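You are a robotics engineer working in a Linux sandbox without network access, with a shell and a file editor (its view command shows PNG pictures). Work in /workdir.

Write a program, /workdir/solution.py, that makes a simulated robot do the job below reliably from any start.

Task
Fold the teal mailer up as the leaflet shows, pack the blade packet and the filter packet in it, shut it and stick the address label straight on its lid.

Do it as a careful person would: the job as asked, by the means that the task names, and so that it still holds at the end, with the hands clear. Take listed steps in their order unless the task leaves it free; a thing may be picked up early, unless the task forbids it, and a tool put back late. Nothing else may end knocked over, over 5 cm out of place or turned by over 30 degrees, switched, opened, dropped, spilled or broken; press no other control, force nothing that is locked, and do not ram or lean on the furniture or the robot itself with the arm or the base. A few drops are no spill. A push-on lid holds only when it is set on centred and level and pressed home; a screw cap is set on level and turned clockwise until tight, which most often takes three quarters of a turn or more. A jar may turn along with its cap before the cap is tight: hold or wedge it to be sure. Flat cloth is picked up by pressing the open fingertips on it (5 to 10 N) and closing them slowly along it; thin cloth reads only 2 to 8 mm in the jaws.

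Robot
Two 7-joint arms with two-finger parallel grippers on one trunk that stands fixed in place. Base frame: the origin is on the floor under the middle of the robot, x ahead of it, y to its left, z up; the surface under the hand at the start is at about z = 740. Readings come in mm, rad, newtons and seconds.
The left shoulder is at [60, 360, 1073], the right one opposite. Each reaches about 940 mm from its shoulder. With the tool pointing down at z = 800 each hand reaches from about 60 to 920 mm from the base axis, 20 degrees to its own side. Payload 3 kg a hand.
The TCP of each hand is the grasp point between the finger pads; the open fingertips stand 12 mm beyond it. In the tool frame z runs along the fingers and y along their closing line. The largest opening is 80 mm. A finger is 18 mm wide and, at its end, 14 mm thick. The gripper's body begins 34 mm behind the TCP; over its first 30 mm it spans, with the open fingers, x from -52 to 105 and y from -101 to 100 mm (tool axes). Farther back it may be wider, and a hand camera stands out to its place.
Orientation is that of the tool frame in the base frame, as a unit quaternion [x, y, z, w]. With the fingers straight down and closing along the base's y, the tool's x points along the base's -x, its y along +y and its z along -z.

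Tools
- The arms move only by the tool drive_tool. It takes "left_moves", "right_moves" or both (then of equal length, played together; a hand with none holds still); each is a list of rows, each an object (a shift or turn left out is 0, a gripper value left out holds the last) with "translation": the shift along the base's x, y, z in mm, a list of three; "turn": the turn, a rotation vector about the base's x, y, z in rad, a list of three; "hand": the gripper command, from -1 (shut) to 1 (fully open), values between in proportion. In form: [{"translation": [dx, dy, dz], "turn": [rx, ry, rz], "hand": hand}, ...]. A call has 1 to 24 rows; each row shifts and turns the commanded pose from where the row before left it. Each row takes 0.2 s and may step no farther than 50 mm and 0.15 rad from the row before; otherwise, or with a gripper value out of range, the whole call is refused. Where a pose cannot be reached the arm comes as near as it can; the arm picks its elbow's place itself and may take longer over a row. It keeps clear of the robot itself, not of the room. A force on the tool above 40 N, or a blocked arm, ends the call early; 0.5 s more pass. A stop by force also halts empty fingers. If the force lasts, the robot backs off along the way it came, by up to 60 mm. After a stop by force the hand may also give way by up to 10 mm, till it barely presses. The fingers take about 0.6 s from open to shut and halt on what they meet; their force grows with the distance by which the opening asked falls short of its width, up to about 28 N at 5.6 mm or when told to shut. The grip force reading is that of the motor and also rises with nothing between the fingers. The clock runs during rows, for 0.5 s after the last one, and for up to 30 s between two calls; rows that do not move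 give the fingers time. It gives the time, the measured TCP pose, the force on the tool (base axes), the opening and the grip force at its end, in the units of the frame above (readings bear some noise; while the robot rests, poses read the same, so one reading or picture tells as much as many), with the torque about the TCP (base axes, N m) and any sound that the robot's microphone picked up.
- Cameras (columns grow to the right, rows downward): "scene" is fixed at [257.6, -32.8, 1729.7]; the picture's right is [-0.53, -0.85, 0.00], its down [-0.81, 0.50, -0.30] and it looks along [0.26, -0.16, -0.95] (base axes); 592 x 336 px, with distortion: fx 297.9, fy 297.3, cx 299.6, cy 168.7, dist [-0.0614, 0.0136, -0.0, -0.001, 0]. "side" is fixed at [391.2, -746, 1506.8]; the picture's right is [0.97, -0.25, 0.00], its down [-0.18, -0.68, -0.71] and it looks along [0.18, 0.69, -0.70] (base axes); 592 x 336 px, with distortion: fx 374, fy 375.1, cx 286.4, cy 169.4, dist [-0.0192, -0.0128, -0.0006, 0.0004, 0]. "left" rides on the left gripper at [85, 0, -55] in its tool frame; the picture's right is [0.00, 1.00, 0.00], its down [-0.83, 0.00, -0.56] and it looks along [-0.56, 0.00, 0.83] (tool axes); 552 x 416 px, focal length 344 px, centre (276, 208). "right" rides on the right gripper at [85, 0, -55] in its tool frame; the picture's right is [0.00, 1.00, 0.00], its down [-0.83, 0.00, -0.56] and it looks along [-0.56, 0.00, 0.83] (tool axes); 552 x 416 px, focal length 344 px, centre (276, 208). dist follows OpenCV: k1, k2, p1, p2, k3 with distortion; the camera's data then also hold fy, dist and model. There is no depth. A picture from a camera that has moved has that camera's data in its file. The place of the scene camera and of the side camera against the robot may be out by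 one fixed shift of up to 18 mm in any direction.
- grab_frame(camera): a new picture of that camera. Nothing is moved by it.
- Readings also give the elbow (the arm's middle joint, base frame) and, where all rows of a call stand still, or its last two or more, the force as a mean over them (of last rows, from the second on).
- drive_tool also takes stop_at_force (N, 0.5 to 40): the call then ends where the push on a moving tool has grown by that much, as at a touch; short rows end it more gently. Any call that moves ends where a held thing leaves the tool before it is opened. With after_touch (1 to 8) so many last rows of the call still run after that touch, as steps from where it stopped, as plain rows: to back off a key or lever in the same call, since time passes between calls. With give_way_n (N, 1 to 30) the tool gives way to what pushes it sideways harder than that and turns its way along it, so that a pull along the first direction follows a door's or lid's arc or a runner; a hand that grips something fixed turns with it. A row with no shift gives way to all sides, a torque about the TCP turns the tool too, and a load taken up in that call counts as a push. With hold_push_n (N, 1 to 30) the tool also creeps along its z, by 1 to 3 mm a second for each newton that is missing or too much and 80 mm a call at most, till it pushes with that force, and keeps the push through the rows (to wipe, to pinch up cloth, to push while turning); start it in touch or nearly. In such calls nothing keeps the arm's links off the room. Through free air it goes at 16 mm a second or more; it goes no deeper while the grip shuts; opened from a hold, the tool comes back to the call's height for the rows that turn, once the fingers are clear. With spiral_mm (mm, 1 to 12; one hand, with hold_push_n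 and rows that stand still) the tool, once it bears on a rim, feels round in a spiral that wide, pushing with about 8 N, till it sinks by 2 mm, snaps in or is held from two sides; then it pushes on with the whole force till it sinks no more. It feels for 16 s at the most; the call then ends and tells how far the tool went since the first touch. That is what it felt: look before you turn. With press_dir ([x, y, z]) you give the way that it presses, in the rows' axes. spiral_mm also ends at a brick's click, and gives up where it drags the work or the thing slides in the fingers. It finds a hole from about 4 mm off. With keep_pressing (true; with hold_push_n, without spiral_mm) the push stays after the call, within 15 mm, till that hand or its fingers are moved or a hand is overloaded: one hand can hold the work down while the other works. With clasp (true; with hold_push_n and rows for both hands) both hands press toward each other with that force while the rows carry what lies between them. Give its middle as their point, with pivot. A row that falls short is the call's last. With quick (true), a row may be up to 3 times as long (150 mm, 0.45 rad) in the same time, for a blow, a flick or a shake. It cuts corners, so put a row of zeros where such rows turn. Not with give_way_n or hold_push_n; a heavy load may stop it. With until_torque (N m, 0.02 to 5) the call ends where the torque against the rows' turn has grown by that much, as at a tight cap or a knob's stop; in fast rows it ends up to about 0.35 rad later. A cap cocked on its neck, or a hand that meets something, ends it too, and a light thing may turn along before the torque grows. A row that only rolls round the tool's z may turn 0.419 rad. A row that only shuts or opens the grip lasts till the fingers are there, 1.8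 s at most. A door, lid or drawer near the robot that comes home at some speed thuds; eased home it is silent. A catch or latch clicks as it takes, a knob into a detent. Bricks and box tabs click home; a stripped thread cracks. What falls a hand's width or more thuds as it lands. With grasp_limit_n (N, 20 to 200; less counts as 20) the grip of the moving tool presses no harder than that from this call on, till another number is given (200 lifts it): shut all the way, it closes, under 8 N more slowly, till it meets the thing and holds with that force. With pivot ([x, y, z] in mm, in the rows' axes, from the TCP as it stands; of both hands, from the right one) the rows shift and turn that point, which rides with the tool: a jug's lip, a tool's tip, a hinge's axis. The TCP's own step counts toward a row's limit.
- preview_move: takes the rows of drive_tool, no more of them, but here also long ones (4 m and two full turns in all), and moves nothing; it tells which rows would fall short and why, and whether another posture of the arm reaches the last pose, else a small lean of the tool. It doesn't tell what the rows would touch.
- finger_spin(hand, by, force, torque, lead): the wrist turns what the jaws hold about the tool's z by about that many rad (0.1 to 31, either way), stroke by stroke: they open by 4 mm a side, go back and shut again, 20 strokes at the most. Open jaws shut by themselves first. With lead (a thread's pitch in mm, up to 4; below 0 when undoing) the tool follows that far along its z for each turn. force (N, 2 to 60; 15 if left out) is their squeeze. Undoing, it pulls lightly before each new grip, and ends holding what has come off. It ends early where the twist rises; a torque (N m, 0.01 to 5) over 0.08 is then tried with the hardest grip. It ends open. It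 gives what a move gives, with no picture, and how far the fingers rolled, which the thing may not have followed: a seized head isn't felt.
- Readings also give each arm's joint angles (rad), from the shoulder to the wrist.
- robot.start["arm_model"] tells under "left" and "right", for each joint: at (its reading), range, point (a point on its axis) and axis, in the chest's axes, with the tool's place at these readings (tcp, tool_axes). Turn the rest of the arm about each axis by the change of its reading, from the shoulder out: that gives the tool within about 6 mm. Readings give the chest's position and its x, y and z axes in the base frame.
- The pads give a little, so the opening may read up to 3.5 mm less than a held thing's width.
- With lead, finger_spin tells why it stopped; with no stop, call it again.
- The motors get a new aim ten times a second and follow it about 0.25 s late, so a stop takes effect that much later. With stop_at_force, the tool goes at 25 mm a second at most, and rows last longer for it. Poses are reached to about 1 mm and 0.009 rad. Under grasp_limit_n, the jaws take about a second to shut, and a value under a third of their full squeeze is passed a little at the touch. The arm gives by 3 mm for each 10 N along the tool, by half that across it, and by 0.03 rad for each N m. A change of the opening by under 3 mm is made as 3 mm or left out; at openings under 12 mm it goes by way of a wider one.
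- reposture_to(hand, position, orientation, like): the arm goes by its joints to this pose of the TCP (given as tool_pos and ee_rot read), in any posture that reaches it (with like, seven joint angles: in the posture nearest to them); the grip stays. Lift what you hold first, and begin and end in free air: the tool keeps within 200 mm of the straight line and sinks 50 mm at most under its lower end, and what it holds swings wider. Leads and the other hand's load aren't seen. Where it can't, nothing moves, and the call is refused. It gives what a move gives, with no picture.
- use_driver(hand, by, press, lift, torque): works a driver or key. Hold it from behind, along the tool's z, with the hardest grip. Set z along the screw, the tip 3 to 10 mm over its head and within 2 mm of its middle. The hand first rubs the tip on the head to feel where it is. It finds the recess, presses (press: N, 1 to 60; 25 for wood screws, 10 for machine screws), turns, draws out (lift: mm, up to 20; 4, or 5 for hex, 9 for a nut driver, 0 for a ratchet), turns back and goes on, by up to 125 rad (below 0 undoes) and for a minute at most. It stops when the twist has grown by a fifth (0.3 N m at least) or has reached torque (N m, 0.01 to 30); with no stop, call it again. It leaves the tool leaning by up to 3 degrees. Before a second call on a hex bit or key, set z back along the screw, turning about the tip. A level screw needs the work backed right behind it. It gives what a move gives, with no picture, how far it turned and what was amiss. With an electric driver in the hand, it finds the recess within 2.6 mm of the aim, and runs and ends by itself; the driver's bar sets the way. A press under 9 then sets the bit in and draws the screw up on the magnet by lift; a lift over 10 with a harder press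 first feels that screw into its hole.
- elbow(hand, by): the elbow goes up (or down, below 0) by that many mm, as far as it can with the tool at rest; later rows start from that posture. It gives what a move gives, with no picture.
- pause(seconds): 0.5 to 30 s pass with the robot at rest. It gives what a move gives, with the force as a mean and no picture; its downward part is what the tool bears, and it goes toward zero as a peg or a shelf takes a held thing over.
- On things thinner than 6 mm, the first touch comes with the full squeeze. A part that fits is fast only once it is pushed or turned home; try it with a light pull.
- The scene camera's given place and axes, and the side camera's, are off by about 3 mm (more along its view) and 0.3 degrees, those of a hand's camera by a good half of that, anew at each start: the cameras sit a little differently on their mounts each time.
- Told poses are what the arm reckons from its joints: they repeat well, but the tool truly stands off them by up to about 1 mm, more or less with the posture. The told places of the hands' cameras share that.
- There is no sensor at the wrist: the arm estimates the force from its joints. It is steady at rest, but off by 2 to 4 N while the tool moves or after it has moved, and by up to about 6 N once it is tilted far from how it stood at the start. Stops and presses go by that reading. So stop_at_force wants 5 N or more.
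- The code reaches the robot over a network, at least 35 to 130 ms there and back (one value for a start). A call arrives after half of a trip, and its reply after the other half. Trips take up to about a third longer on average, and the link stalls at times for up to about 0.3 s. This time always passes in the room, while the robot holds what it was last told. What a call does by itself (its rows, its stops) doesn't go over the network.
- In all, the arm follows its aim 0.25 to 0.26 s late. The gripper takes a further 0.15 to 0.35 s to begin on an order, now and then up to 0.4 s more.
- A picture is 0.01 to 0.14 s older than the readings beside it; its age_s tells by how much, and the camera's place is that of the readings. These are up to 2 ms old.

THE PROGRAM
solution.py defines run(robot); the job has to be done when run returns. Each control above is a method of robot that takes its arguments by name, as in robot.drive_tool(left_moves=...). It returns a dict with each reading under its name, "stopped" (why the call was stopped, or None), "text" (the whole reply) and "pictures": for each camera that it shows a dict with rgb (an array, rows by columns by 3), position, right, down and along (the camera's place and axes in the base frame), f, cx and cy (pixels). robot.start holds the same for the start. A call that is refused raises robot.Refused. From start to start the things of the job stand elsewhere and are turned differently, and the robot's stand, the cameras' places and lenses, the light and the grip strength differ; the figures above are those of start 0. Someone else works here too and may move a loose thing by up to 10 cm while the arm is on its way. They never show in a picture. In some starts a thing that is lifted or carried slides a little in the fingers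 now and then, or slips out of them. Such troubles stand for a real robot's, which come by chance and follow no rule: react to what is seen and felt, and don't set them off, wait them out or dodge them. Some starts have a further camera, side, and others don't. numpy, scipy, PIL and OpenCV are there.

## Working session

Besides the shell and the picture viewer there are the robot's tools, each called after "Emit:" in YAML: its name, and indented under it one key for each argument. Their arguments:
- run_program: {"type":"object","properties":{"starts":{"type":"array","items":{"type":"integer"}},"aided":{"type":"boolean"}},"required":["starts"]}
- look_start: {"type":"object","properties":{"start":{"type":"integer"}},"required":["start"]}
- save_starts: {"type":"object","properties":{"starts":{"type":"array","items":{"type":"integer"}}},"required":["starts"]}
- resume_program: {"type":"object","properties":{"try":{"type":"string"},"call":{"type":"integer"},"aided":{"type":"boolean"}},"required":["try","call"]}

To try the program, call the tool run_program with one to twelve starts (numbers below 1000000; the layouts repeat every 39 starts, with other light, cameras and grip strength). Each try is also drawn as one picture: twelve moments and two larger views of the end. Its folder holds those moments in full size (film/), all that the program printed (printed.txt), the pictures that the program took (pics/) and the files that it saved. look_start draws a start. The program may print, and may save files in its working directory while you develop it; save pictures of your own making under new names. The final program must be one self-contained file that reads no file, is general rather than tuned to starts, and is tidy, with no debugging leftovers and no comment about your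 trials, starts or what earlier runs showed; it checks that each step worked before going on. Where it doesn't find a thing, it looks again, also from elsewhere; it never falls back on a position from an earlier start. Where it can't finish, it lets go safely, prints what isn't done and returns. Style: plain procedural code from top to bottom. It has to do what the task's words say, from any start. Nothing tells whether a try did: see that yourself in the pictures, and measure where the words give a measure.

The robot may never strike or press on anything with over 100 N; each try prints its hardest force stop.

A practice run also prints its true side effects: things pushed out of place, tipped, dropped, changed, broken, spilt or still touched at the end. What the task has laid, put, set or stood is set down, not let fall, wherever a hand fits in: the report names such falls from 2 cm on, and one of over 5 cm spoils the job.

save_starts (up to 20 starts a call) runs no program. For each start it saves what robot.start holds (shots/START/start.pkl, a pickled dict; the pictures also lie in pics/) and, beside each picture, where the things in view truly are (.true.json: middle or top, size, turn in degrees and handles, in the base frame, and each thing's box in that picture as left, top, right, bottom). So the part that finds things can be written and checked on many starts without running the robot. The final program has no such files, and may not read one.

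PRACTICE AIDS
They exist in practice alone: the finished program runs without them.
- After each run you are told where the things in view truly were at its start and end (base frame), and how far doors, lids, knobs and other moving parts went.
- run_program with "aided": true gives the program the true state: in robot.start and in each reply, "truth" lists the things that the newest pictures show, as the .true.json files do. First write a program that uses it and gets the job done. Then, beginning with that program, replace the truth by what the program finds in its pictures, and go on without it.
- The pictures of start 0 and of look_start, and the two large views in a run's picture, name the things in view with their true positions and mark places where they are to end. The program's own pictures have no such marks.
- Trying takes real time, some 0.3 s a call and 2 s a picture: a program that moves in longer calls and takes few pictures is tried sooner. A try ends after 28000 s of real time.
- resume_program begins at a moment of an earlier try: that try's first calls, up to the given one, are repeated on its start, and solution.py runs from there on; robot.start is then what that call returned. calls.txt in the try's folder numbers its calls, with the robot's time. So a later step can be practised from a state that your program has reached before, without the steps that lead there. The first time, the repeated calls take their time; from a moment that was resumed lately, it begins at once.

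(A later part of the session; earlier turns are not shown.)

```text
truly, at the end (base frame, mm): teal mailer middle [538.0, -42.0, 741.0], turned 86.0 degrees; blade packet middle [510.0, -42.0, 751.0], turned 87.0 degrees; teal mailer inside top [534.0, -42.0, 743.0], turned 86.0 degrees; filter packet middle [553.0, -43.0, 751.0], turned -93.0 degrees; address label middle [538.0, -21.0, 799.0], turned -94.0 degrees; teal mailer left wall top middle [533.0, -127.0, 800.0], turned to 89.2 degrees (shut 90.0, open 0.0); teal mailer right wall top middle [544.0, 43.0, 800.0], turned to 88.8 degrees (shut 90.0, open 0.0); teal mailer left outer wall middle [533.0, -130.0, 771.0], turned to 89.5 degrees (shut 90.0, open 0.0); teal mailer right outer wall middle [544.0, 46.0, 771.0], turned to 89.5 degrees (shut 90.0, open 0.0); teal mailer left lid wing middle [533.0, -118.0, 776.0], turned to 91.4 degrees (shut 90.0, open 0.0); label feeder middle [687.0, -349.0, 777.0], turned -69.0 degrees; teal mailer right lid wing middle [543.0, 34.0, 776.0], turned to 92.9 degrees (shut 90.0, open 0.0); teal mailer left front ear middle [564.0, -129.0, 769.0], turned to 89.5 degrees (shut 90.0, open 0.0); teal mailer left inner wall middle [533.0, -123.0, 771.0], turned to 90.1 degrees (shut 90.0, open 0.0); teal mailer right inner wall middle [544.0, 39.0, 771.0], turned to 90.5 degrees (shut 90.0, open 0.0); teal mailer right back ear middle [514.0, 45.0, 769.0], turned to 89.5 degrees (shut 90.0, open 0.0)
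truly, parts that move: teal mailer right lid wing turns from 90 (shut) to 0 (open) degrees: 0 at the start, 0 to 156.3 on the way, 92.9 at the end; teal mailer right back ear turns from 90 (shut) to 0 (open) degrees: 0 at the start, -1.3 to 135.1 on the way, 89.5 at the end; teal mailer left inner wall turns from 90 (shut) to 0 (open) degrees: 0 at the start, 0 to 107.8 on the way, 90.1 at the end; teal mailer left wall top turns from 90 (shut) to 0 (open) degrees: 0 at the start, 0 to 98.6 on the way, 89.2 at the end; teal mailer right inner wall turns from 90 (shut) to 0 (open) degrees: 0 at the start, -0.1 to 108.9 on the way, 90.5 at the end; teal mailer right wall top turns from 90 (shut) to 0 (open) degrees: 0 at the start, -0.2 to 98.9 on the way, 88.8 at the end; teal mailer right outer wall turns from 90 (shut) to 0 (open) degrees: -0 at the start, -0.6 to 90.5 on the way, 89.5 at the end; teal mailer left back ear turns from 90 (shut) to 0 (open) degrees: 0 at the start, -2 to 134.7 on the way, 89.5 at the end
Trouble with making room by the filter packet: stopped in row 6 (left hand): the held thing left the tool; the commanded pose is now the measured one
The mailer is folded, packed, shut and labelled.

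start 791: the program ran to its end; ended at 1100 s after 534 calls; force stops 0; side effects: none; picture: runs/076_start791/film.png
truly, at the start (base frame, mm): teal mailer middle [649.0, -23.0, 741.0], turned 115.0 degrees; blade packet middle [574.0, 231.0, 748.0], turned -33.0 degrees; teal mailer inside top [645.0, -25.0, 743.0], turned 115.0 degrees; filter packet middle [721.0, 278.0, 748.0], turned 99.0 degrees; address label middle [681.0, -314.0, 815.0], turned -114.0 degrees; teal mailer right inner wall middle [572.0, 141.0, 741.0], turned to 0.0 degrees (shut 90.0, open 0.0); teal mailer left lid wing middle [541.0, -182.0, 741.0], turned to 0.0 degrees (shut 90.0, open 0.0); teal mailer right wall top middle [585.0, 112.0, 741.0], turned to 0.0 degrees (shut 90.0, open 0.0); teal mailer lid middle [500.0, -93.0, 741.0], turned to -0.0 degrees (shut 90.0, open 0.0); teal mailer left back ear middle [621.0, -156.0, 741.0], turned to 0.0 degrees (shut 90.0, open 0.0); teal mailer back wall middle [574.0, -59.0, 741.0], turned to -0.0 degrees (shut 90.0, open 0.0); teal mailer right outer wall middle [599.0, 83.0, 741.0], turned to -0.0 degrees (shut 90.0, open 0.0); teal mailer tuck flap middle [430.0, -126.0, 741.0], turned to -0.0 degrees (shut 90.0, open 0.0); teal mailer right back ear middle [529.0, 40.0, 741.0], turned to 0.0 degrees (shut 90.0, open 0.0); teal mailer left outer wall middle [699.0, -130.0, 741.0], turned to -0.0 degrees (shut 90.0, open 0.0); teal mailer right front ear middle [677.0, 110.0, 741.0], turned to -0.0 degrees (shut 90.0, open 0.0)
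truly, at the end (base frame, mm): teal mailer middle [538.0, -43.0, 741.0], turned 86.0 degrees; blade packet middle [510.0, -39.0, 751.0], turned -93.0 degrees; teal mailer inside top [534.0, -43.0, 743.0], turned 86.0 degrees; address label middle [537.0, -22.0, 799.0], turned -93.0 degrees; teal mailer left wall top middle [532.0, -128.0, 800.0], turned to 88.3 degrees (shut 90.0, open 0.0); teal mailer right wall top middle [543.0, 42.0, 800.0], turned to 89.5 degrees (shut 90.0, open 0.0); teal mailer left outer wall middle [532.0, -131.0, 771.0], turned to 89.5 degrees (shut 90.0, open 0.0); teal mailer left lid wing middle [532.0, -119.0, 776.0], turned to 92.5 degrees (shut 90.0, open 0.0); teal mailer right outer wall middle [544.0, 46.0, 771.0], turned to 89.5 degrees (shut 90.0, open 0.0); teal mailer right lid wing middle [542.0, 34.0, 776.0], turned to 90.8 degrees (shut 90.0, open 0.0); teal mailer left front ear middle [563.0, -130.0, 769.0], turned to 89.5 degrees (shut 90.0, open 0.0); teal mailer left inner wall middle [532.0, -124.0, 771.0], turned to 90.9 degrees (shut 90.0, open 0.0); teal mailer right inner wall middle [543.0, 38.0, 771.0], turned to 89.8 degrees (shut 90.0, open 0.0); teal mailer right back ear middle [514.0, 44.0, 769.0], turned to 89.5 degrees (shut 90.0, open 0.0); teal mailer left back ear middle [503.0, -126.0, 769.0], turned to 89.5 degrees (shut 90.0, open 0.0); teal mailer right front ear middle [574.0, 40.0, 769.0], turned to 89.5 degrees (shut 90.0, open 0.0)
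truly, parts that move: teal mailer right inner wall turns from 90 (shut) to 0 (open) degrees: 0 at the start, -0.1 to 108.1 on the way, 89.8 at the end; teal mailer left lid wing turns from 90 (shut) to 0 (open) degrees: 0 at the start, 0 to 155.4 on the way, 92.5 at the end; teal mailer right wall top turns from 90 (shut) to 0 (open) degrees: 0 at the start, -0.1 to 99.1 on the way, 89.5 at the end; teal mailer lid turns from 90 (shut) to 0 (open) degrees: -0 at the start, -131.6 to 91.5 on the way, 91.2 at the end; teal mailer left back ear turns from 90 (shut) to 0 (open) degrees: 0 at the start, -1.2 to 134.7 on the way, 89.5 at the end; teal mailer back wall turns from 90 (shut) to 0 (open) degrees: -0 at the start, -0.1 to 134.9 on the way, 91.3 at the end; teal mailer right outer wall turns from 90 (shut) to 0 (open) degrees: -0 at the start, -0.8 to 90.4 on the way, 89.5 at the end; teal mailer tuck flap turns from 90 (shut) to 0 (open) degrees: -0 at the start, -17.6 to 170.8 on the way, 88.3 at the end
The mailer is folded, packed, shut and labelled.
```

```bash
cd /workdir; ls; ls runs | tail -15; cat runs/076_start789/printed.txt; tail -60 runs/076_start789/calls.txt | cut -c1-260
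```

```text
__pycache__
dev
out
pics
runs
shots
solution.py
src
src_aided
start0
tools
073_start233
074_start227
075_start227
076_start780
076_start781
076_start782
076_start783
076_start784
076_start785
076_start786
076_start787
076_start788
076_start789
076_start790
076_start791
Trouble with folding the back wall: a pose was out of reach
Trying from elsewhere: reposture_to was refused: it found no way there; nothing moved
Trying from elsewhere: reposture_to was refused: it found no way there; nothing moved
Trying from elsewhere: reposture_to was refused: it found no way there; nothing moved
Trouble with folding the back wall: a pose was out of reach
Trying from elsewhere: reposture_to was refused: it found no way there; nothing moved
Trying from elsewhere: reposture_to was refused: it found no way there; nothing moved
Trying from elsewhere: reposture_to was refused: it found no way there; nothing moved
Trouble with folding the back wall: a pose was out of reach
Trying from elsewhere: reposture_to was refused: it found no way there; nothing moved
Trying from elsewhere: reposture_to was refused: it found no way there; nothing moved
Trying from elsewhere: reposture_to was refused: it found no way there; nothing moved
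Trying from elsewhere: reposture_to was refused: it found no way there; nothing moved
Trouble with folding the back wall: the card is not between the fingers
Trying from elsewhere: reposture_to was refused: it found no way there; nothing moved
Trying from elsewhere: reposture_to was refused: it found no way there; nothing moved
Trying from elsewhere: reposture_to was refused: it found no way there; nothing moved
Trouble with folding the back wall: the card is not between the fingers
Stopped (gave up on folding the back wall). Not done: folding the mailer, packing it, shutting it, labelling it.
249 565.0 s drive_tool
250 565.0 s grab_frame
251 565.2 s grab_frame
252 570.4 s reposture_to
253 571.9 s drive_tool
254 573.5 s drive_tool
255 575.6 s drive_tool
256 577.0 s drive_tool
257 578.4 s drive_tool
258 582.3 s reposture_to
259 584.0 s drive_tool
260 585.1 s drive_tool
261 586.9 s drive_tool
262 588.7 s drive_tool
263 592.6 s drive_tool
264 595.8 s drive_tool
265 598.8 s drive_tool
266 614.4 s pause
267 616.6 s drive_tool
268 618.3 s drive_tool
269 619.5 s drive_tool
270 621.0 s drive_tool
271 622.0 s drive_tool
272 626.5 s reposture_to
273 629.7 s reposture_to
274 631.7 s drive_tool
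275 631.8 s grab_frame
276 631.9 s grab_frame
277 639.9 s reposture_to
278 640.7 s reposture_to
279 642.0 s drive_tool
280 642.1 s grab_frame
281 642.2 s grab_frame
282 647.9 s reposture_to
283 649.5 s drive_tool
284 651.1 s drive_tool
285 653.1 s drive_tool
286 654.4 s drive_tool
287 655.8 s drive_tool
288 660.4 s reposture_to
289 661.2 s reposture_to
290 663.4 s drive_tool
291 663.5 s grab_frame
292 663.5 s grab_frame
293 667.5 s reposture_to
294 668.2 s reposture_to
295 669.6 s drive_tool
296 669.7 s grab_frame
297 669.8 s grab_frame
298 675.0 s reposture_to
299 676.7 s drive_tool
300 678.5 s drive_tool
301 680.6 s drive_tool
302 682.0 s drive_tool
303 683.2 s drive_tool
304 686.9 s reposture_to
305 687.7 s reposture_to
306 689.7 s drive_tool
307 689.8 s grab_frame
308 689.9 s grab_frame
```

```bash
cd /workdir; wc -l src/*.py; cat src/d_run.py; grep -n "^def " src/*.py
```

```text
  388 src/a_base.py
  298 src/a_fit.py
  314 src/b_vision.py
  739 src/c_steps.py
   82 src/d_run.py
   98 src/z_dev.py
 1919 total

# ---------------------------------------------------------------- the job

def ensure(what, done, step, *arguments, before_retry=None):
    """Do a step until the pictures show it done; after trouble, back off and look before going on."""
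    for attempt in range(6):
        if done():
            return
        if attempt and before_retry:
            before_retry()
        try:
            step(*arguments)
        except Trouble as trouble:
            print(f'Trouble with {what}: {trouble}')
            if S['label grip']:
                rise(HANDS)
                continue
            withdraw()
            look()
            if step in (move_aside, pack):
                look_for_packet(*arguments)
    if not done():
        raise Trouble(f'gave up on {what}')


def make_room(names):
    for name in names:
        ensure(f'making room by the {name} packet', lambda: lies_handy(name), move_aside, name)
    look()


def check_lane():
    """Find the packets again, and take any that has come into the mailer's way out of it."""
    for name in PACKETS:
        look_for_packet(name)
    make_room([name for name in PACKETS if not out_of_lane(name)])


def choose_lane():
    """The y at which the blank and the hands beside it stay clear of the feeder."""
    edge = S['edge']
    return max(-60, feeder_reach(edge, edge + 500) + 252, feeder_reach(edge, edge + 190) + 295)


def fold_mailer():
    folds, see_to = S['folds'], partial(ensure, before_retry=check_lane)
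    for panel in ('tuck', 'front') if wrap(S['pose']['mailer'][2]) > 0 else ('front', 'tuck'):
        see_to(f'folding the {panel}', lambda: folds[panel] > 78, fold_at_edge, panel)
    see_to('turning the mailer', lambda: wrap(S['pose']['mailer'][2]) > 0, bring_over_edge, 'tuck')
    for hand in HANDS:
        see_to(f'folding the {hand} wing', lambda: folds['wing', side(hand)] > 78, fold_wing, hand)
    see_to('folding the back wall', lambda: folds['back'] > 42, fold_back_wall)
    for hand in HANDS:
        see_to(f'folding the {hand} ears', lambda: ears_in(hand), fold_ears, hand)
        see_to(f'locking the {hand} side wall', lambda: side_locked(hand) and S['latched'][hand], fold_side, hand)


def run(robot):
    S.update(robot=robot, reply=robot.start, aim={}, pressing=set(), clicks=0, pose={}, hoped={}, dabbed=False,
             folds=dict.fromkeys(FOLDS, 0.0), balance=dict.fromkeys(HANDS, np.ones(3, np.float32)))
    S['latched'], S['label grip'] = dict.fromkeys(HANDS, False), None
    take_aim(HANDS)
    use_frame((0, 0, 0))
    todo = ['folding the mailer', 'packing it', 'shutting it', 'labelling it']
    try:
        from_any([620, 550, 670], survey)
        S['lane'] = choose_lane()
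        make_room(PACKETS)
        fold_mailer()
        todo.pop(0)
        for name in PACKETS:
            ensure(f'packing the {name} packet', lambda: packed(name), pack, name)
        todo.pop(0)
        ensure('shutting the lid', lambda: S['folds']['lid'] > 74, shut_lid)
        todo.pop(0)
        ensure('laying the label on', lambda: label_on_lid() is not None, lay_label)
        ensure('pressing the label down', lambda: S['dabbed'], dab_label)
        check_label()
        print('The mailer is folded, packed, shut and labelled.')
    except Trouble as trouble:
        withdraw()
        print(f'Stopped ({trouble}). Not done: {", ".join(todo)}.')
src/a_base.py:58:def vec(*values):
src/a_base.py:62:def unit(v):
src/a_base.py:66:def about(axis, degrees):
src/a_base.py:70:def about_u(degrees):
src/a_base.py:74:def about_z(degrees):
src/a_base.py:78:def wrap(degrees, period=360):
src/a_base.py:82:def rectangle(u0, u1, v0, v1):
src/a_base.py:86:def placed(pose, points):
src/a_base.py:90:def mailer_panels():
src/a_base.py:118:def panel_frames(folds):
src/a_base.py:132:def on_panel(name, folds, spot, off=0):
src/a_base.py:137:def finger_points(gap=0):
src/a_base.py:147:def touching(name, folds, spot, R, gap=0):
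src/a_base.py:158:def use_frame(pose):
src/a_base.py:162:def to_base(p):
src/a_base.py:166:def to_frame(p):
src/a_base.py:170:def side(hand):
src/a_base.py:175:def pointing(along, camera):
src/a_base.py:182:def tool(camera, lean=0, towards=0, s=1):
src/a_base.py:190:def at(p, R, gap=None):
src/a_base.py:196:def tip(hand):
src/a_base.py:201:def attitude(hand):
src/a_base.py:205:def shifted(hand, step=(0, 0, 0), gap=None):
src/a_base.py:209:def swung(hand, pivot, turn):
src/a_base.py:213:def raised(height):
src/a_base.py:219:def from_any(places, attempt):
src/a_base.py:229:def tolerating(stop, step, *arguments, **options):
src/a_base.py:238:def call(control, **arguments):
src/a_base.py:247:def reading(hand, name):
src/a_base.py:251:def take_aim(hands):
src/a_base.py:257:def rows_for(ways, step, turn):
src/a_base.py:275:def move(ways, step=40, turn=0.13, rest=0, **options):
src/a_base.py:295:def move_pressing(ways, newtons, **options):
src/a_base.py:299:def press(hand, newtons, rows=4, keep=False):
src/a_base.py:303:def lower_onto(hand, waypoint):
src/a_base.py:308:def holds_packet():
src/a_base.py:312:def grip(hand, gap, rows=3, **options):
src/a_base.py:316:def dwell(seconds):
src/a_base.py:320:def rise(hands, height=200):
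src/a_base.py:326:def repose(hand, waypoint, posture):
src/a_base.py:339:def arrive(hand, p, R, gap, posture, out=60):
src/a_base.py:345:def let_go(hand, gap=40):
src/a_base.py:350:def pinch(hand, p, R, posture, gap=44, out=60):
src/a_base.py:358:def check_card(hand):
src/a_base.py:363:def hold_down(hand, spot, R, gap, newtons, posture):
src/a_base.py:372:def withdraw():
src/a_fit.py:6:def project(view, points):
src/a_fit.py:12:def sample(image, pixels):
src/a_fit.py:17:def filled(size, outlines):
src/a_fit.py:24:def past_fingers(view):
src/a_fit.py:34:def across_view(view, shift):
src/a_fit.py:38:def remounted(view):
src/a_fit.py:45:def with_clues(views, colour, screens=()):
src/a_fit.py:57:def plan(image, view, xs, ys, height):
src/a_fit.py:63:def search(shape, guess, views, reach, yaws, height, cell=3, margin_weight=0.5):
src/a_fit.py:83:def cover(shape, values, views):
src/a_fit.py:89:def rim_points(polygons, view, reach):
src/a_fit.py:108:def edge_steps(view, spots, normals, reach):
src/a_fit.py:119:def refine(shape, values, spread, views, reaches=(10, 7, 5, 3, 2, 2)):
src/a_fit.py:149:def teal(r, g, b):
src/a_fit.py:154:def neutral(r, g, b):
src/a_fit.py:158:def label_white(r, g, b):
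src/a_fit.py:163:def white_or_green(r, g, b):
src/a_fit.py:167:def orange(r, g, b):
src/a_fit.py:171:def dark(r, g, b):
src/a_fit.py:175:def wood(r, g, b):
src/a_fit.py:179:def block(length, width, foot, top):
src/a_fit.py:188:def rated_block(shape, pose, view):
src/a_fit.py:201:def fit_block(shapes, guess, views, reach, turn):
src/a_fit.py:219:def packet_shapes(name):
src/a_fit.py:224:def mailer_shape(values, view):
src/a_fit.py:234:def swings():
src/a_fit.py:244:def locked(folds, s):
src/a_fit.py:249:def cut_edge_clue(name, values, views):
src/a_fit.py:259:def best_folds(values, views, moving):
src/a_fit.py:272:def leeway(values, moving):
src/a_fit.py:280:def fit_mailer(pose, folds, hoped, views, reach, turn):
src/b_vision.py:4:def colour_balance(view):
src/b_vision.py:15:def read_blank(views):
src/b_vision.py:31:def read_edge(views):
src/b_vision.py:46:def read_label(views, guess, reach):
src/b_vision.py:56:def read_packet(name, views, guess, reach):
src/b_vision.py:66:def read_clutter(views):
src/b_vision.py:87:def read_mailer(views, reach, turn):
src/b_vision.py:97:def photograph(hand):
src/b_vision.py:103:def stand_by(hand, x, y, out=240):
src/b_vision.py:109:def views_from_both_sides(x, y):
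src/b_vision.py:118:def view_from_above(hand, x, y):
src/b_vision.py:126:def survey(x):
src/b_vision.py:137:def look():
src/b_vision.py:150:def look_for_packet(name):
src/b_vision.py:160:def check_still_there():
src/b_vision.py:168:def look_at_label():
src/b_vision.py:180:def label_place():
src/b_vision.py:186:def label_on_lid():
src/b_vision.py:191:def read_held_label(view):
src/b_vision.py:206:def grid(u0, u1, v0, v1, z):
src/b_vision.py:211:def at_pose(pose, points):
src/b_vision.py:215:def packet_points(name, height):
src/b_vision.py:220:def hand_points(gap):
src/b_vision.py:229:def surroundings(name):
src/b_vision.py:242:def clearance(points, things):
src/b_vision.py:250:def holds(name, plain):
src/b_vision.py:262:def drags():
src/b_vision.py:269:def camera_azimuth(pose, hold):
src/b_vision.py:273:def room_for(hold, pose, things):
src/b_vision.py:281:def best_hold(ways, pose, things):
src/b_vision.py:287:def roomier_spot(name, hold):
src/b_vision.py:300:def free_spot(name, hold):
src/c_steps.py:4:def mid_lane(yaw):
src/c_steps.py:11:def route(goal, turn):
src/c_steps.py:19:def riding(hand, poses, lift=0):
src/c_steps.py:29:def now_at(pose):
src/c_steps.py:34:def feeder_rim():
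src/c_steps.py:39:def feeder_reach(x0, x1):
src/c_steps.py:45:def room_for_caging():
src/c_steps.py:51:def skim(hands):
src/c_steps.py:66:def nudge_from_feeder():
src/c_steps.py:80:def push_flat(goal):
src/c_steps.py:101:def carry(hand, goal, lift=12, turn=0):
src/c_steps.py:110:def turn_round(hand, panel, goal):
src/c_steps.py:122:def pinch_front(hand, u):
src/c_steps.py:128:def pinch_tuck(hand, u, lean, posture):
src/c_steps.py:133:def nearer_hand():
src/c_steps.py:137:def bring(x, y, yaw, within=(5, 12, 3)):
src/c_steps.py:166:def bring_over_edge(panel, within=(3, 12, 3)):
src/c_steps.py:172:def fold_at_edge(panel):
src/c_steps.py:204:def fold_wing(hand):
src/c_steps.py:232:def fold_back_wall():
src/c_steps.py:260:def bring_for_side(room):
src/c_steps.py:266:def fold_back_ear(hand):
src/c_steps.py:289:def fold_front_ear(hand):
src/c_steps.py:303:def fold_ears(hand):
src/c_steps.py:316:def pinch_back_upright(hand):
src/c_steps.py:326:def raise_flap(hand, pivot):
src/c_steps.py:348:def astride_wall(hand, u, z, gap, lean=0):
src/c_steps.py:353:def catch_flap(hand):
src/c_steps.py:360:def roll_flap(hand):
src/c_steps.py:365:def squeeze_wall(hand):
src/c_steps.py:375:def press_tabs(hand):
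src/c_steps.py:393:def fold_side(hand):
src/c_steps.py:416:def side_locked(hand):
src/c_steps.py:420:def ears_in(hand):
src/c_steps.py:426:def on_packet(hold, pose, height=0, gap=None):
src/c_steps.py:432:def travel(hold, pose, height, gap=None, step=35):
src/c_steps.py:440:def come_over(name, ways):
src/c_steps.py:464:def leave_packet(name, pose):
src/c_steps.py:474:def drag_clear(name):
src/c_steps.py:484:def check_packet_held():
src/c_steps.py:489:def take_packet(name, plain):
src/c_steps.py:498:def set_packet_down(hold, pose, height):
src/c_steps.py:504:def easy_to_take(name, plain):
src/c_steps.py:509:def out_of_lane(name):
src/c_steps.py:513:def lies_handy(name):
src/c_steps.py:518:def move_aside(name):
src/c_steps.py:529:def bring_for_packing():
src/c_steps.py:534:def pack(name):
src/c_steps.py:564:def packed(name):
src/c_steps.py:572:def raise_lid():
src/c_steps.py:602:def shut_lid():
src/c_steps.py:643:def in_reach(hand, way):
src/c_steps.py:648:def come_to_label():
src/c_steps.py:666:def peel_label():
src/c_steps.py:681:def unwind_wrist():
src/c_steps.py:689:def lay_label():
src/c_steps.py:718:def check_label():
src/c_steps.py:726:def dab_label():
src/d_run.py:4:def ensure(what, done, step, *arguments, before_retry=None):
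src/d_run.py:26:def make_room(names):
src/d_run.py:32:def check_lane():
src/d_run.py:39:def choose_lane():
src/d_run.py:45:def fold_mailer():
src/d_run.py:58:def run(robot):
src/z_dev.py:9:def short(k): return k[:2] if isinstance(k, str) else ''.join(w[0] for w in k[0].split()) + '-+'[k[1] > 0]
src/z_dev.py:10:def fmt(folds): return ' '.join('%s=%.0f' % (short(k), v) for k, v in folds.items() if abs(v) > 2.5)
src/z_dev.py:11:def true_folds(tr): return {k: tr['teal mailer ' + n]['now'] for k, n in NAMES.items() if 'teal mailer ' + n in tr}
src/z_dev.py:14:def true_pose(tr):
src/z_dev.py:23:def true_thing(name):
src/z_dev.py:26:def log(*a): builtins.print(*a, file=D['log'], flush=True)
src/z_dev.py:28:def call(control, **k):
src/z_dev.py:49:def photograph(hand):
src/z_dev.py:54:def in_reach(*a):
src/z_dev.py:56:def state(): return pickle.loads(pickle.dumps({k: v for k, v in S.items() if k not in ('robot', 'reply', 'views', 'aim')}))
src/z_dev.py:57:def record(kind, views, **more):
src/z_dev.py:60:def say(*a): print('%d %.0fs' % (D['n'], S['reply']['time']), *a); log('#', *a)
src/z_dev.py:61:def off(p, t, period=360): return '' if t is None or p is None else 'e(%.0f %.0f %.0f)' % (*(p - t)[:2], wrap(p[2] - t[2], period))
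src/z_dev.py:63:def read_blank(views): record('table', views); return REAL['read_blank'](views)
src/z_dev.py:64:def read_clutter(views):
src/z_dev.py:67:def read_mailer(views, reach, turn):
src/z_dev.py:74:def read_packet(name, views, guess, reach):
src/z_dev.py:80:def read_label(views, guess, reach):
src/z_dev.py:84:def read_held_label(view):
src/z_dev.py:86:def label_on_lid():
src/z_dev.py:92:def print(*a, **k):
src/z_dev.py:96:def run(robot):
```

```bash
cd /workdir; cat src/a_base.py
```

```text
"""Fold the teal mailer, pack the two packets in it, shut it and stick the address label on its lid.

Lengths are in mm and angles in degrees. The steps are written in a work frame that lies on the table under
the thing at hand. For the mailer, u runs along the middle of its base and v towards its lid; s is +1 or -1
for the side at +u or -u. A pose on the table is (x, y, yaw) in the robot's base frame.
"""
from functools import partial
from itertools import product

import cv2
import numpy as np
from scipy.spatial.distance import cdist
from scipy.spatial.transform import Rotation as Rot

TABLE = 740.0
RIGHT_SHOULDER = (60, -360)
STAND = 165.0  # x of the front of the robot's own stand, whose top is level with the table
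HANDS = ('left', 'right')
OTHER = {'left': 'right', 'right': 'left'}
OUTWARD = {'left': 1, 'right': -1}
FINGERTIP = np.array([0.0, 0.0, 12.0])
CAMERA_PLACE = np.array([85.0, 0.0, -55.0])
CARD = 3.0
PACKETS = {'blade': (110, 34), 'filter': (62, 42)}

# Arm postures (joint angles, alike for both arms) that leave room for the other arm.
SURVEYING = [-0.3, 0.0, 0.5, 2.0, 1.0, 0.8, 1.2]
LOOKING = [-0.6, 0.0, 0.9, 2.2, 0.1, 0.9, -1.3]
CAGING = [-0.4, 0.7, 0.7, 2.0, -0.6, 0.7, -0.8]
NUDGING = [0.2, 0.9, 0.3, 1.5, -0.9, 1.0, -0.6]
UNDER_EDGE = [1.0, 0.5, -0.2, 2.2, -1.7, 0.4, -0.6]
HOLDING_FAR = [0.2, 1.1, 0.4, 1.2, 0.0, 1.5, 0.5]
TURNING = [0.3, 0.2, 0.3, 2.3, 0.5, 0.5, 1.7]
TURNING_FAR = [1.9, 1.0, -1.4, 2.0, 1.1, 1.2, 1.6]
HOOKING = [-0.4, 0.3, 0.5, 2.3, 0.7, 0.6, 1.1]
PINCHING_TUCK = [-0.6, 0.5, 1.0, 2.4, -0.3, 0.4, -1.0]
LIFTING_TUCK = [-0.8, 0.7, 1.3, 2.4, -1.2, 0.3, 0.0]
HOLDING_BASE = [-0.6, 0.7, 1.1, 2.0, -0.8, 1.0, -2.3]
PINCHING_WALL = [-0.7, 0.6, 1.1, 2.1, -0.2, 0.7, -1.3]
PINCHING_EAR = [-0.7, 0.3, 0.9, 2.4, 0.0, 0.5, -1.2]
ROLLING = [-0.8, 1.0, 1.0, 2.2, -0.6, 0.4, -2.6]
BEHIND_LID = [-0.1, 0.7, 0.8, 2.3, -2.2, 0.8, 0.8]
OVER_FEEDER = [0.0, 0.3, 0.0, 2.0, 0.0, 0.9, 0.3]
PRESSING_LABEL = [0.3, 0.9, 0.3, 1.3, 0.1, 1.4, -2.6]
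PEELING = [0.0, 0.4, 0.1, 2.3, -2.1, 0.6, 0.9]
PEELING_FROM_OUTSIDE = [-0.4, 0.4, 0.2, 2.3, 2.1, 0.6, -1.1]
LAYING_TURNED = [0.3, 0.4, 0.1, 2.3, -2.1, 0.6, -2.2]

S = {}


class Trouble(Exception):
    """A step did not go as planned."""


# ---------------------------------------------------------------- shapes

def vec(*values):
    return np.array(values, float)


def unit(v):
    return np.asarray(v, float) / np.linalg.norm(v)


def about(axis, degrees):
    return Rot.from_rotvec(np.radians(degrees) * np.asarray(axis, float))


def about_u(degrees):
    return about((1, 0, 0), degrees)


def about_z(degrees):
    return about((0, 0, 1), degrees)


def wrap(degrees, period=360):
    return (degrees + period / 2) % period - period / 2


def rectangle(u0, u1, v0, v1):
    return [(u0, v0), (u1, v0), (u1, v1), (u0, v1)]


def placed(pose, points):
    return about_z(pose[2]).apply(np.c_[points, np.zeros(len(points))])[:, :2] + pose[:2]


def mailer_panels():
    """Each panel of the flat blank: its parent, a point of its crease, the crease's axis and its outline."""
    tuck = [(72, 216.6), (72, 247), (69.5, 257), (62.5, 264.8), (52, 267.7)]
    notch = [(10.5, -110.3), (7.4, -102.9), (0, -99.8), (-7.4, -102.9), (-10.5, -110.3)]
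    panels = {
        'base': (None, None, None, rectangle(-88.2, 88.2, -54, 54)),
        'front': ('base', (0, -54), (-1, 0), [(-85.5, -110.3), (-85.5, -54), (85.5, -54), (85.5, -110.3)] + notch),
        'back': ('base', (0, 54), (1, 0), rectangle(-85.5, 85.5, 54, 112)),
        'lid': ('back', (0, 112), (1, 0), rectangle(-77.3, 77.3, 112, 216.6)),
        'tuck': ('lid', (0, 216.6), (1, 0), tuck + [(-u, v) for u, v in tuck[::-1]])}
    ear = [(85, 56.5), (132, 57), (135, 60), (135, 93), (110, 107), (85, 108.7)]
    wing = [(77, 115), (87, 116.7), (100.3, 125.3), (113.7, 139), (126, 158.7), (126, 192), (77, 208.7)]
    for s in (1, -1):
        for name, parent, crease, outline in (
                ('front ear', 'front', 85, [(u, -v) for u, v in ear]),
                ('back ear', 'back', 85, ear),
                ('outer', 'base', 88.2, rectangle(88.2, 147, -54.5, 54.5)),
                ('top', ('outer', s), 146.3, rectangle(146.3, 153.1, -51, 51)),
                ('inner', ('top', s), 153.1, [(153.1, -51), (208.8, -47.5), (208.8, 47.5), (153.1, 51)]),
                ('wing', 'lid', 77, wing)):
            panels[name, s] = (parent, (s * crease, 0), (0, -s), [(s * u, v) for u, v in outline])
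    return panels


PANELS = mailer_panels()
FOLDS = [name for name in PANELS if name != 'base']


def panel_frames(folds):
    """The rotation matrix and shift that take each panel's flat (u, v, 0) to its place under these folds."""
    frames = {}
    for name, (parent, crease, axis, _) in PANELS.items():
        if parent is None:
            frames[name] = (np.eye(3), vec(0, 0, CARD / 2))
            continue
        R, t = frames[parent]
        fold = cv2.Rodrigues(np.radians(folds.get(name, 0)) * vec(*axis, 0))[0]
        point = vec(*crease, 0)
        frames[name] = (R @ fold, t + R @ (point - fold @ point))
    return frames


def on_panel(name, folds, spot, off=0):
    R, t = panel_frames(folds)[name]
    return t + R @ vec(*spot, off)


def finger_points(gap=0):
    """Points on the skin of the two fingers, from the middle of their tips, in tool axes."""
    points = []
    for back in np.arange(0, 37, 1.5):
        taper = max(0, back - 18)
        points += [(x * (9 + taper / 9), y * (14 + taper * 2 / 3 + gap / 2), -back)
                   for x in np.linspace(-1, 1, 7) for y in np.linspace(-1, 1, 9) if abs(x) == 1 or abs(y) == 1]
    return np.array(points)


def touching(name, folds, spot, R, gap=0):
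    """Where the shut fingertips stand when they just touch a panel's outer face over this spot."""
    Rp, tp = panel_frames(folds)[name]
    skin = R.apply(finger_points()) @ Rp + vec(*spot, 0)
    outline = np.array(PANELS[name][3], np.float32)
    over = [cv2.pointPolygonTest(outline, (float(u), float(v)), False) >= 0 for u, v, _ in skin]
    return tp + Rp @ vec(*spot, -(CARD / 2 + gap + skin[over, 2].max()))


# ---------------------------------------------------------------- work frame and tool poses

def use_frame(pose):
    S['origin'], S['axes'] = vec(pose[0], pose[1], TABLE), about_z(pose[2])


def to_base(p):
    return S['origin'] + S['axes'].apply(p)


def to_frame(p):
    return S['axes'].inv().apply(p - S['origin'])


def side(hand):
    """The sign of u on this hand's side."""
    return OUTWARD[hand] * (1 if S['axes'].apply([1, 0, 0])[1] > 0 else -1)


def pointing(along, camera):
    """The tool's orientation from the direction of its fingers and the rough direction of its camera."""
    z = unit(along)
    x = unit(camera - z * np.dot(camera, z))
    return Rot.from_matrix(np.c_[x, np.cross(z, x), z])


def tool(camera, lean=0, towards=0, s=1):
    """A tool that points down with its camera at one azimuth and leans towards another; s = -1 mirrors it."""
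    if s < 0:
        camera, towards = 180 - camera, 180 - towards
    upright = pointing((0, 0, -1), about_z(camera).apply([1, 0, 0]))
    return about(about_z(towards).apply([0, 1, 0]), lean) * upright


def at(p, R, gap=None):
    """The waypoint that puts the fingertips at p of the work frame, with that opening."""
    R = S['axes'] * R
    return to_base(p) - R.apply(FINGERTIP), R, gap


def tip(hand):
    p, R = S['aim'][hand]
    return to_frame(p + R.apply(FINGERTIP))


def attitude(hand):
    return S['axes'].inv() * S['aim'][hand][1]


def shifted(hand, step=(0, 0, 0), gap=None):
    return at(tip(hand) + step, attitude(hand), gap)


def swung(hand, pivot, turn):
    return at(vec(*pivot) + turn.apply(tip(hand) - pivot), turn * attitude(hand))


def raised(height):
    return vec(0, 0, height)


# ---------------------------------------------------------------- motion

def from_any(places, attempt):
    """Make an attempt from each of these places in turn, until one succeeds."""
    for place in places[:-1]:
        try:
            return attempt(place)
        except Trouble as trouble:
            print(f'Trying from elsewhere: {trouble}')
    return attempt(places[-1])


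def tolerating(stop, step, *arguments, **options):
    """Do a step that may well end in this stop."""
    try:
        step(*arguments, **options)
    except Trouble as trouble:
        if stop not in str(trouble):
            raise


def call(control, **arguments):
    try:
        S['reply'] = getattr(S['robot'], control)(**arguments)
    except S['robot'].Refused as refusal:
        raise Trouble(f'{control} was refused: {refusal}')
    S['clicks'] += S['reply']['text'].partition('heard:')[2].count('click')
    return S['reply']


def reading(hand, name):
    return np.array(S['reply'][f'{hand}_{name}'], float)


def take_aim(hands):
    """Let the next rows start from where the hands are."""
    for hand in hands:
        S['aim'][hand] = (reading(hand, 'tool_pos'), Rot.from_quat(reading(hand, 'ee_rot')))


def rows_for(ways, step, turn):
    """Cut the hands' waypoints into rows, so that the hands pass their waypoints together."""
    rows = {hand: [] for hand in ways}
    poses = {hand: S['aim'][hand] for hand in ways}
    for i in range(max(map(len, ways.values()))):
        legs = {}
        for hand, way in ways.items():
            (p0, R0), (p1, R1, gap) = poses[hand], way[min(i, len(way) - 1)]
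            legs[hand], poses[hand] = (p1 - p0, (R1 * R0.inv()).as_rotvec(), gap), (p1, R1)
        n = int(max(max(np.linalg.norm(dp) / step, np.linalg.norm(dr) / turn) for dp, dr, _ in legs.values())) + 1
        for hand, (dp, dr, gap) in legs.items():
            row = {'translation': (dp / n).tolist(), 'turn': (dr / n).tolist()}
            if gap is not None:
                row['hand'] = float(np.clip(gap / 40 - 1, -1, 1))
            rows[hand] += [row] * n
    return rows, poses


def move(ways, step=40, turn=0.13, rest=0, **options):
    """Move each hand of `ways` through its waypoint or list of waypoints, and rest for some rows."""
    ways = {hand: way if isinstance(way, list) else [way] for hand, way in ways.items()}
    rows, ends = rows_for(ways, step, turn)
    rows = {f'{hand}_moves': own + [{}] * rest for hand, own in rows.items()}
    for first in range(0, max(map(len, rows.values())), 24):
        reply = call('drive_tool', **{key: own[first:first + 24] for key, own in rows.items()}, **options)
        if reply['stopped'] or 'out of reach' in reply['text']:
            take_aim(HANDS)
            raise Trouble(reply['stopped'] or 'a pose was out of reach')
    S['aim'].update(ends)
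    for hand in ways:
        if 'hold_push_n' in options:
            S['pressing'].add(hand)
            take_aim([hand])
        elif hand in S['pressing'] and np.linalg.norm(reading(hand, 'ft_force')) < 6:
            S['pressing'].discard(hand)
            take_aim([hand])


def move_pressing(ways, newtons, **options):
    move(ways, hold_push_n=newtons, press_dir=[0, 0, -1], **options)


def press(hand, newtons, rows=4, keep=False):
    move_pressing({hand: shifted(hand)}, newtons, rest=rows - 1, keep_pressing=keep)


def lower_onto(hand, waypoint):
    """Go towards the waypoint until the hand, or what it holds, bears on something."""
    tolerating('as was asked', move, {hand: waypoint}, stop_at_force=9)


def holds_packet():
    return reading('left', 'finger_gap') > 8 and reading('left', 'finger_force') > 10


def grip(hand, gap, rows=3, **options):
    move({hand: shifted(hand, gap=gap)}, rest=rows, **options)


def dwell(seconds):
    call('pause', seconds=seconds)


def rise(hands, height=200):
    low = {hand: shifted(hand, raised(height - tip(hand)[2])) for hand in hands if tip(hand)[2] < height - 20}
    if low:
        move(low, step=48)


def repose(hand, waypoint, posture):
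    """Take a hand to a waypoint in free air, or to a place near it, with its arm in the given posture."""
    def attempt(step):
        return call('reposture_to', hand=hand, position=(waypoint[0] + step).tolist(),
                    orientation=waypoint[1].as_quat().tolist(), like=posture)

    rise([hand])
    reply = from_any([(0, 0, 0), (20, 0, 0), (-20, 0, 0), (45, 0, 5), (0, 0, 35), (-45, 0, 5)], attempt)
    take_aim([hand])
    if reply['stopped']:
        raise Trouble(reply['stopped'])


def arrive(hand, p, R, gap, posture, out=60):
    """Come to p from high up and a little outside it, with the arm in the given posture."""
    repose(hand, at(vec(p[0] + side(hand) * out, p[1], max(200, p[2])), R), posture)
    move({hand: at(p, R, gap)}, step=48)


def let_go(hand, gap=40):
    grip(hand, gap)
    move({hand: shifted(hand, attitude(hand).apply([0, 0, -80]))})


def pinch(hand, p, R, posture, gap=44, out=60):
    """Come along the fingers and shut them on a panel at p."""
    arrive(hand, p + R.apply([0, 0, -85]), R, gap, posture, out)
    move({hand: at(p, R)}, step=20)
    grip(hand, 0, 4)
    check_card(hand)


def check_card(hand):
    if not 0.8 < reading(hand, 'finger_gap') < 6:
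        raise Trouble('the card is not between the fingers')


def hold_down(hand, spot, R, gap, newtons, posture):
    """Press the fingertips on flat card and keep them pressing."""
    p = vec(*spot, CARD - R.apply(finger_points(gap))[:, 2].min())
    arrive(hand, p + raised(90), R, gap, posture)
    move({hand: at(p + raised(22), R)}, step=25)
    move({hand: at(p + raised(2), R)}, step=4)
    press(hand, newtons, 6, keep=True)


def withdraw():
    """Set down what is held, open the hands a little and take them up, clear of the work."""
    take_aim(HANDS)
    laden = [hand for hand, load in zip(HANDS, (holds_packet(), S['label grip'])) if load]
    try:
        for hand in laden:
            lower_onto(hand, shifted(hand, raised(6 - tip(hand)[2])))
        low = sorted((hand for hand in HANDS if tip(hand)[2] < 180), key=lambda hand: -tip(hand)[2])
        for hand in low:
            gap = reading(hand, 'finger_gap')
            if gap > 0.8 or hand in laden:
                grip(hand, max(30, gap + 8))
        for hand in low:
            move({hand: shifted(hand, attitude(hand).apply([0, 0, -80]))}, step=20)
            rise([hand])
    except Trouble as trouble:
        print('While backing off:', trouble)
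```

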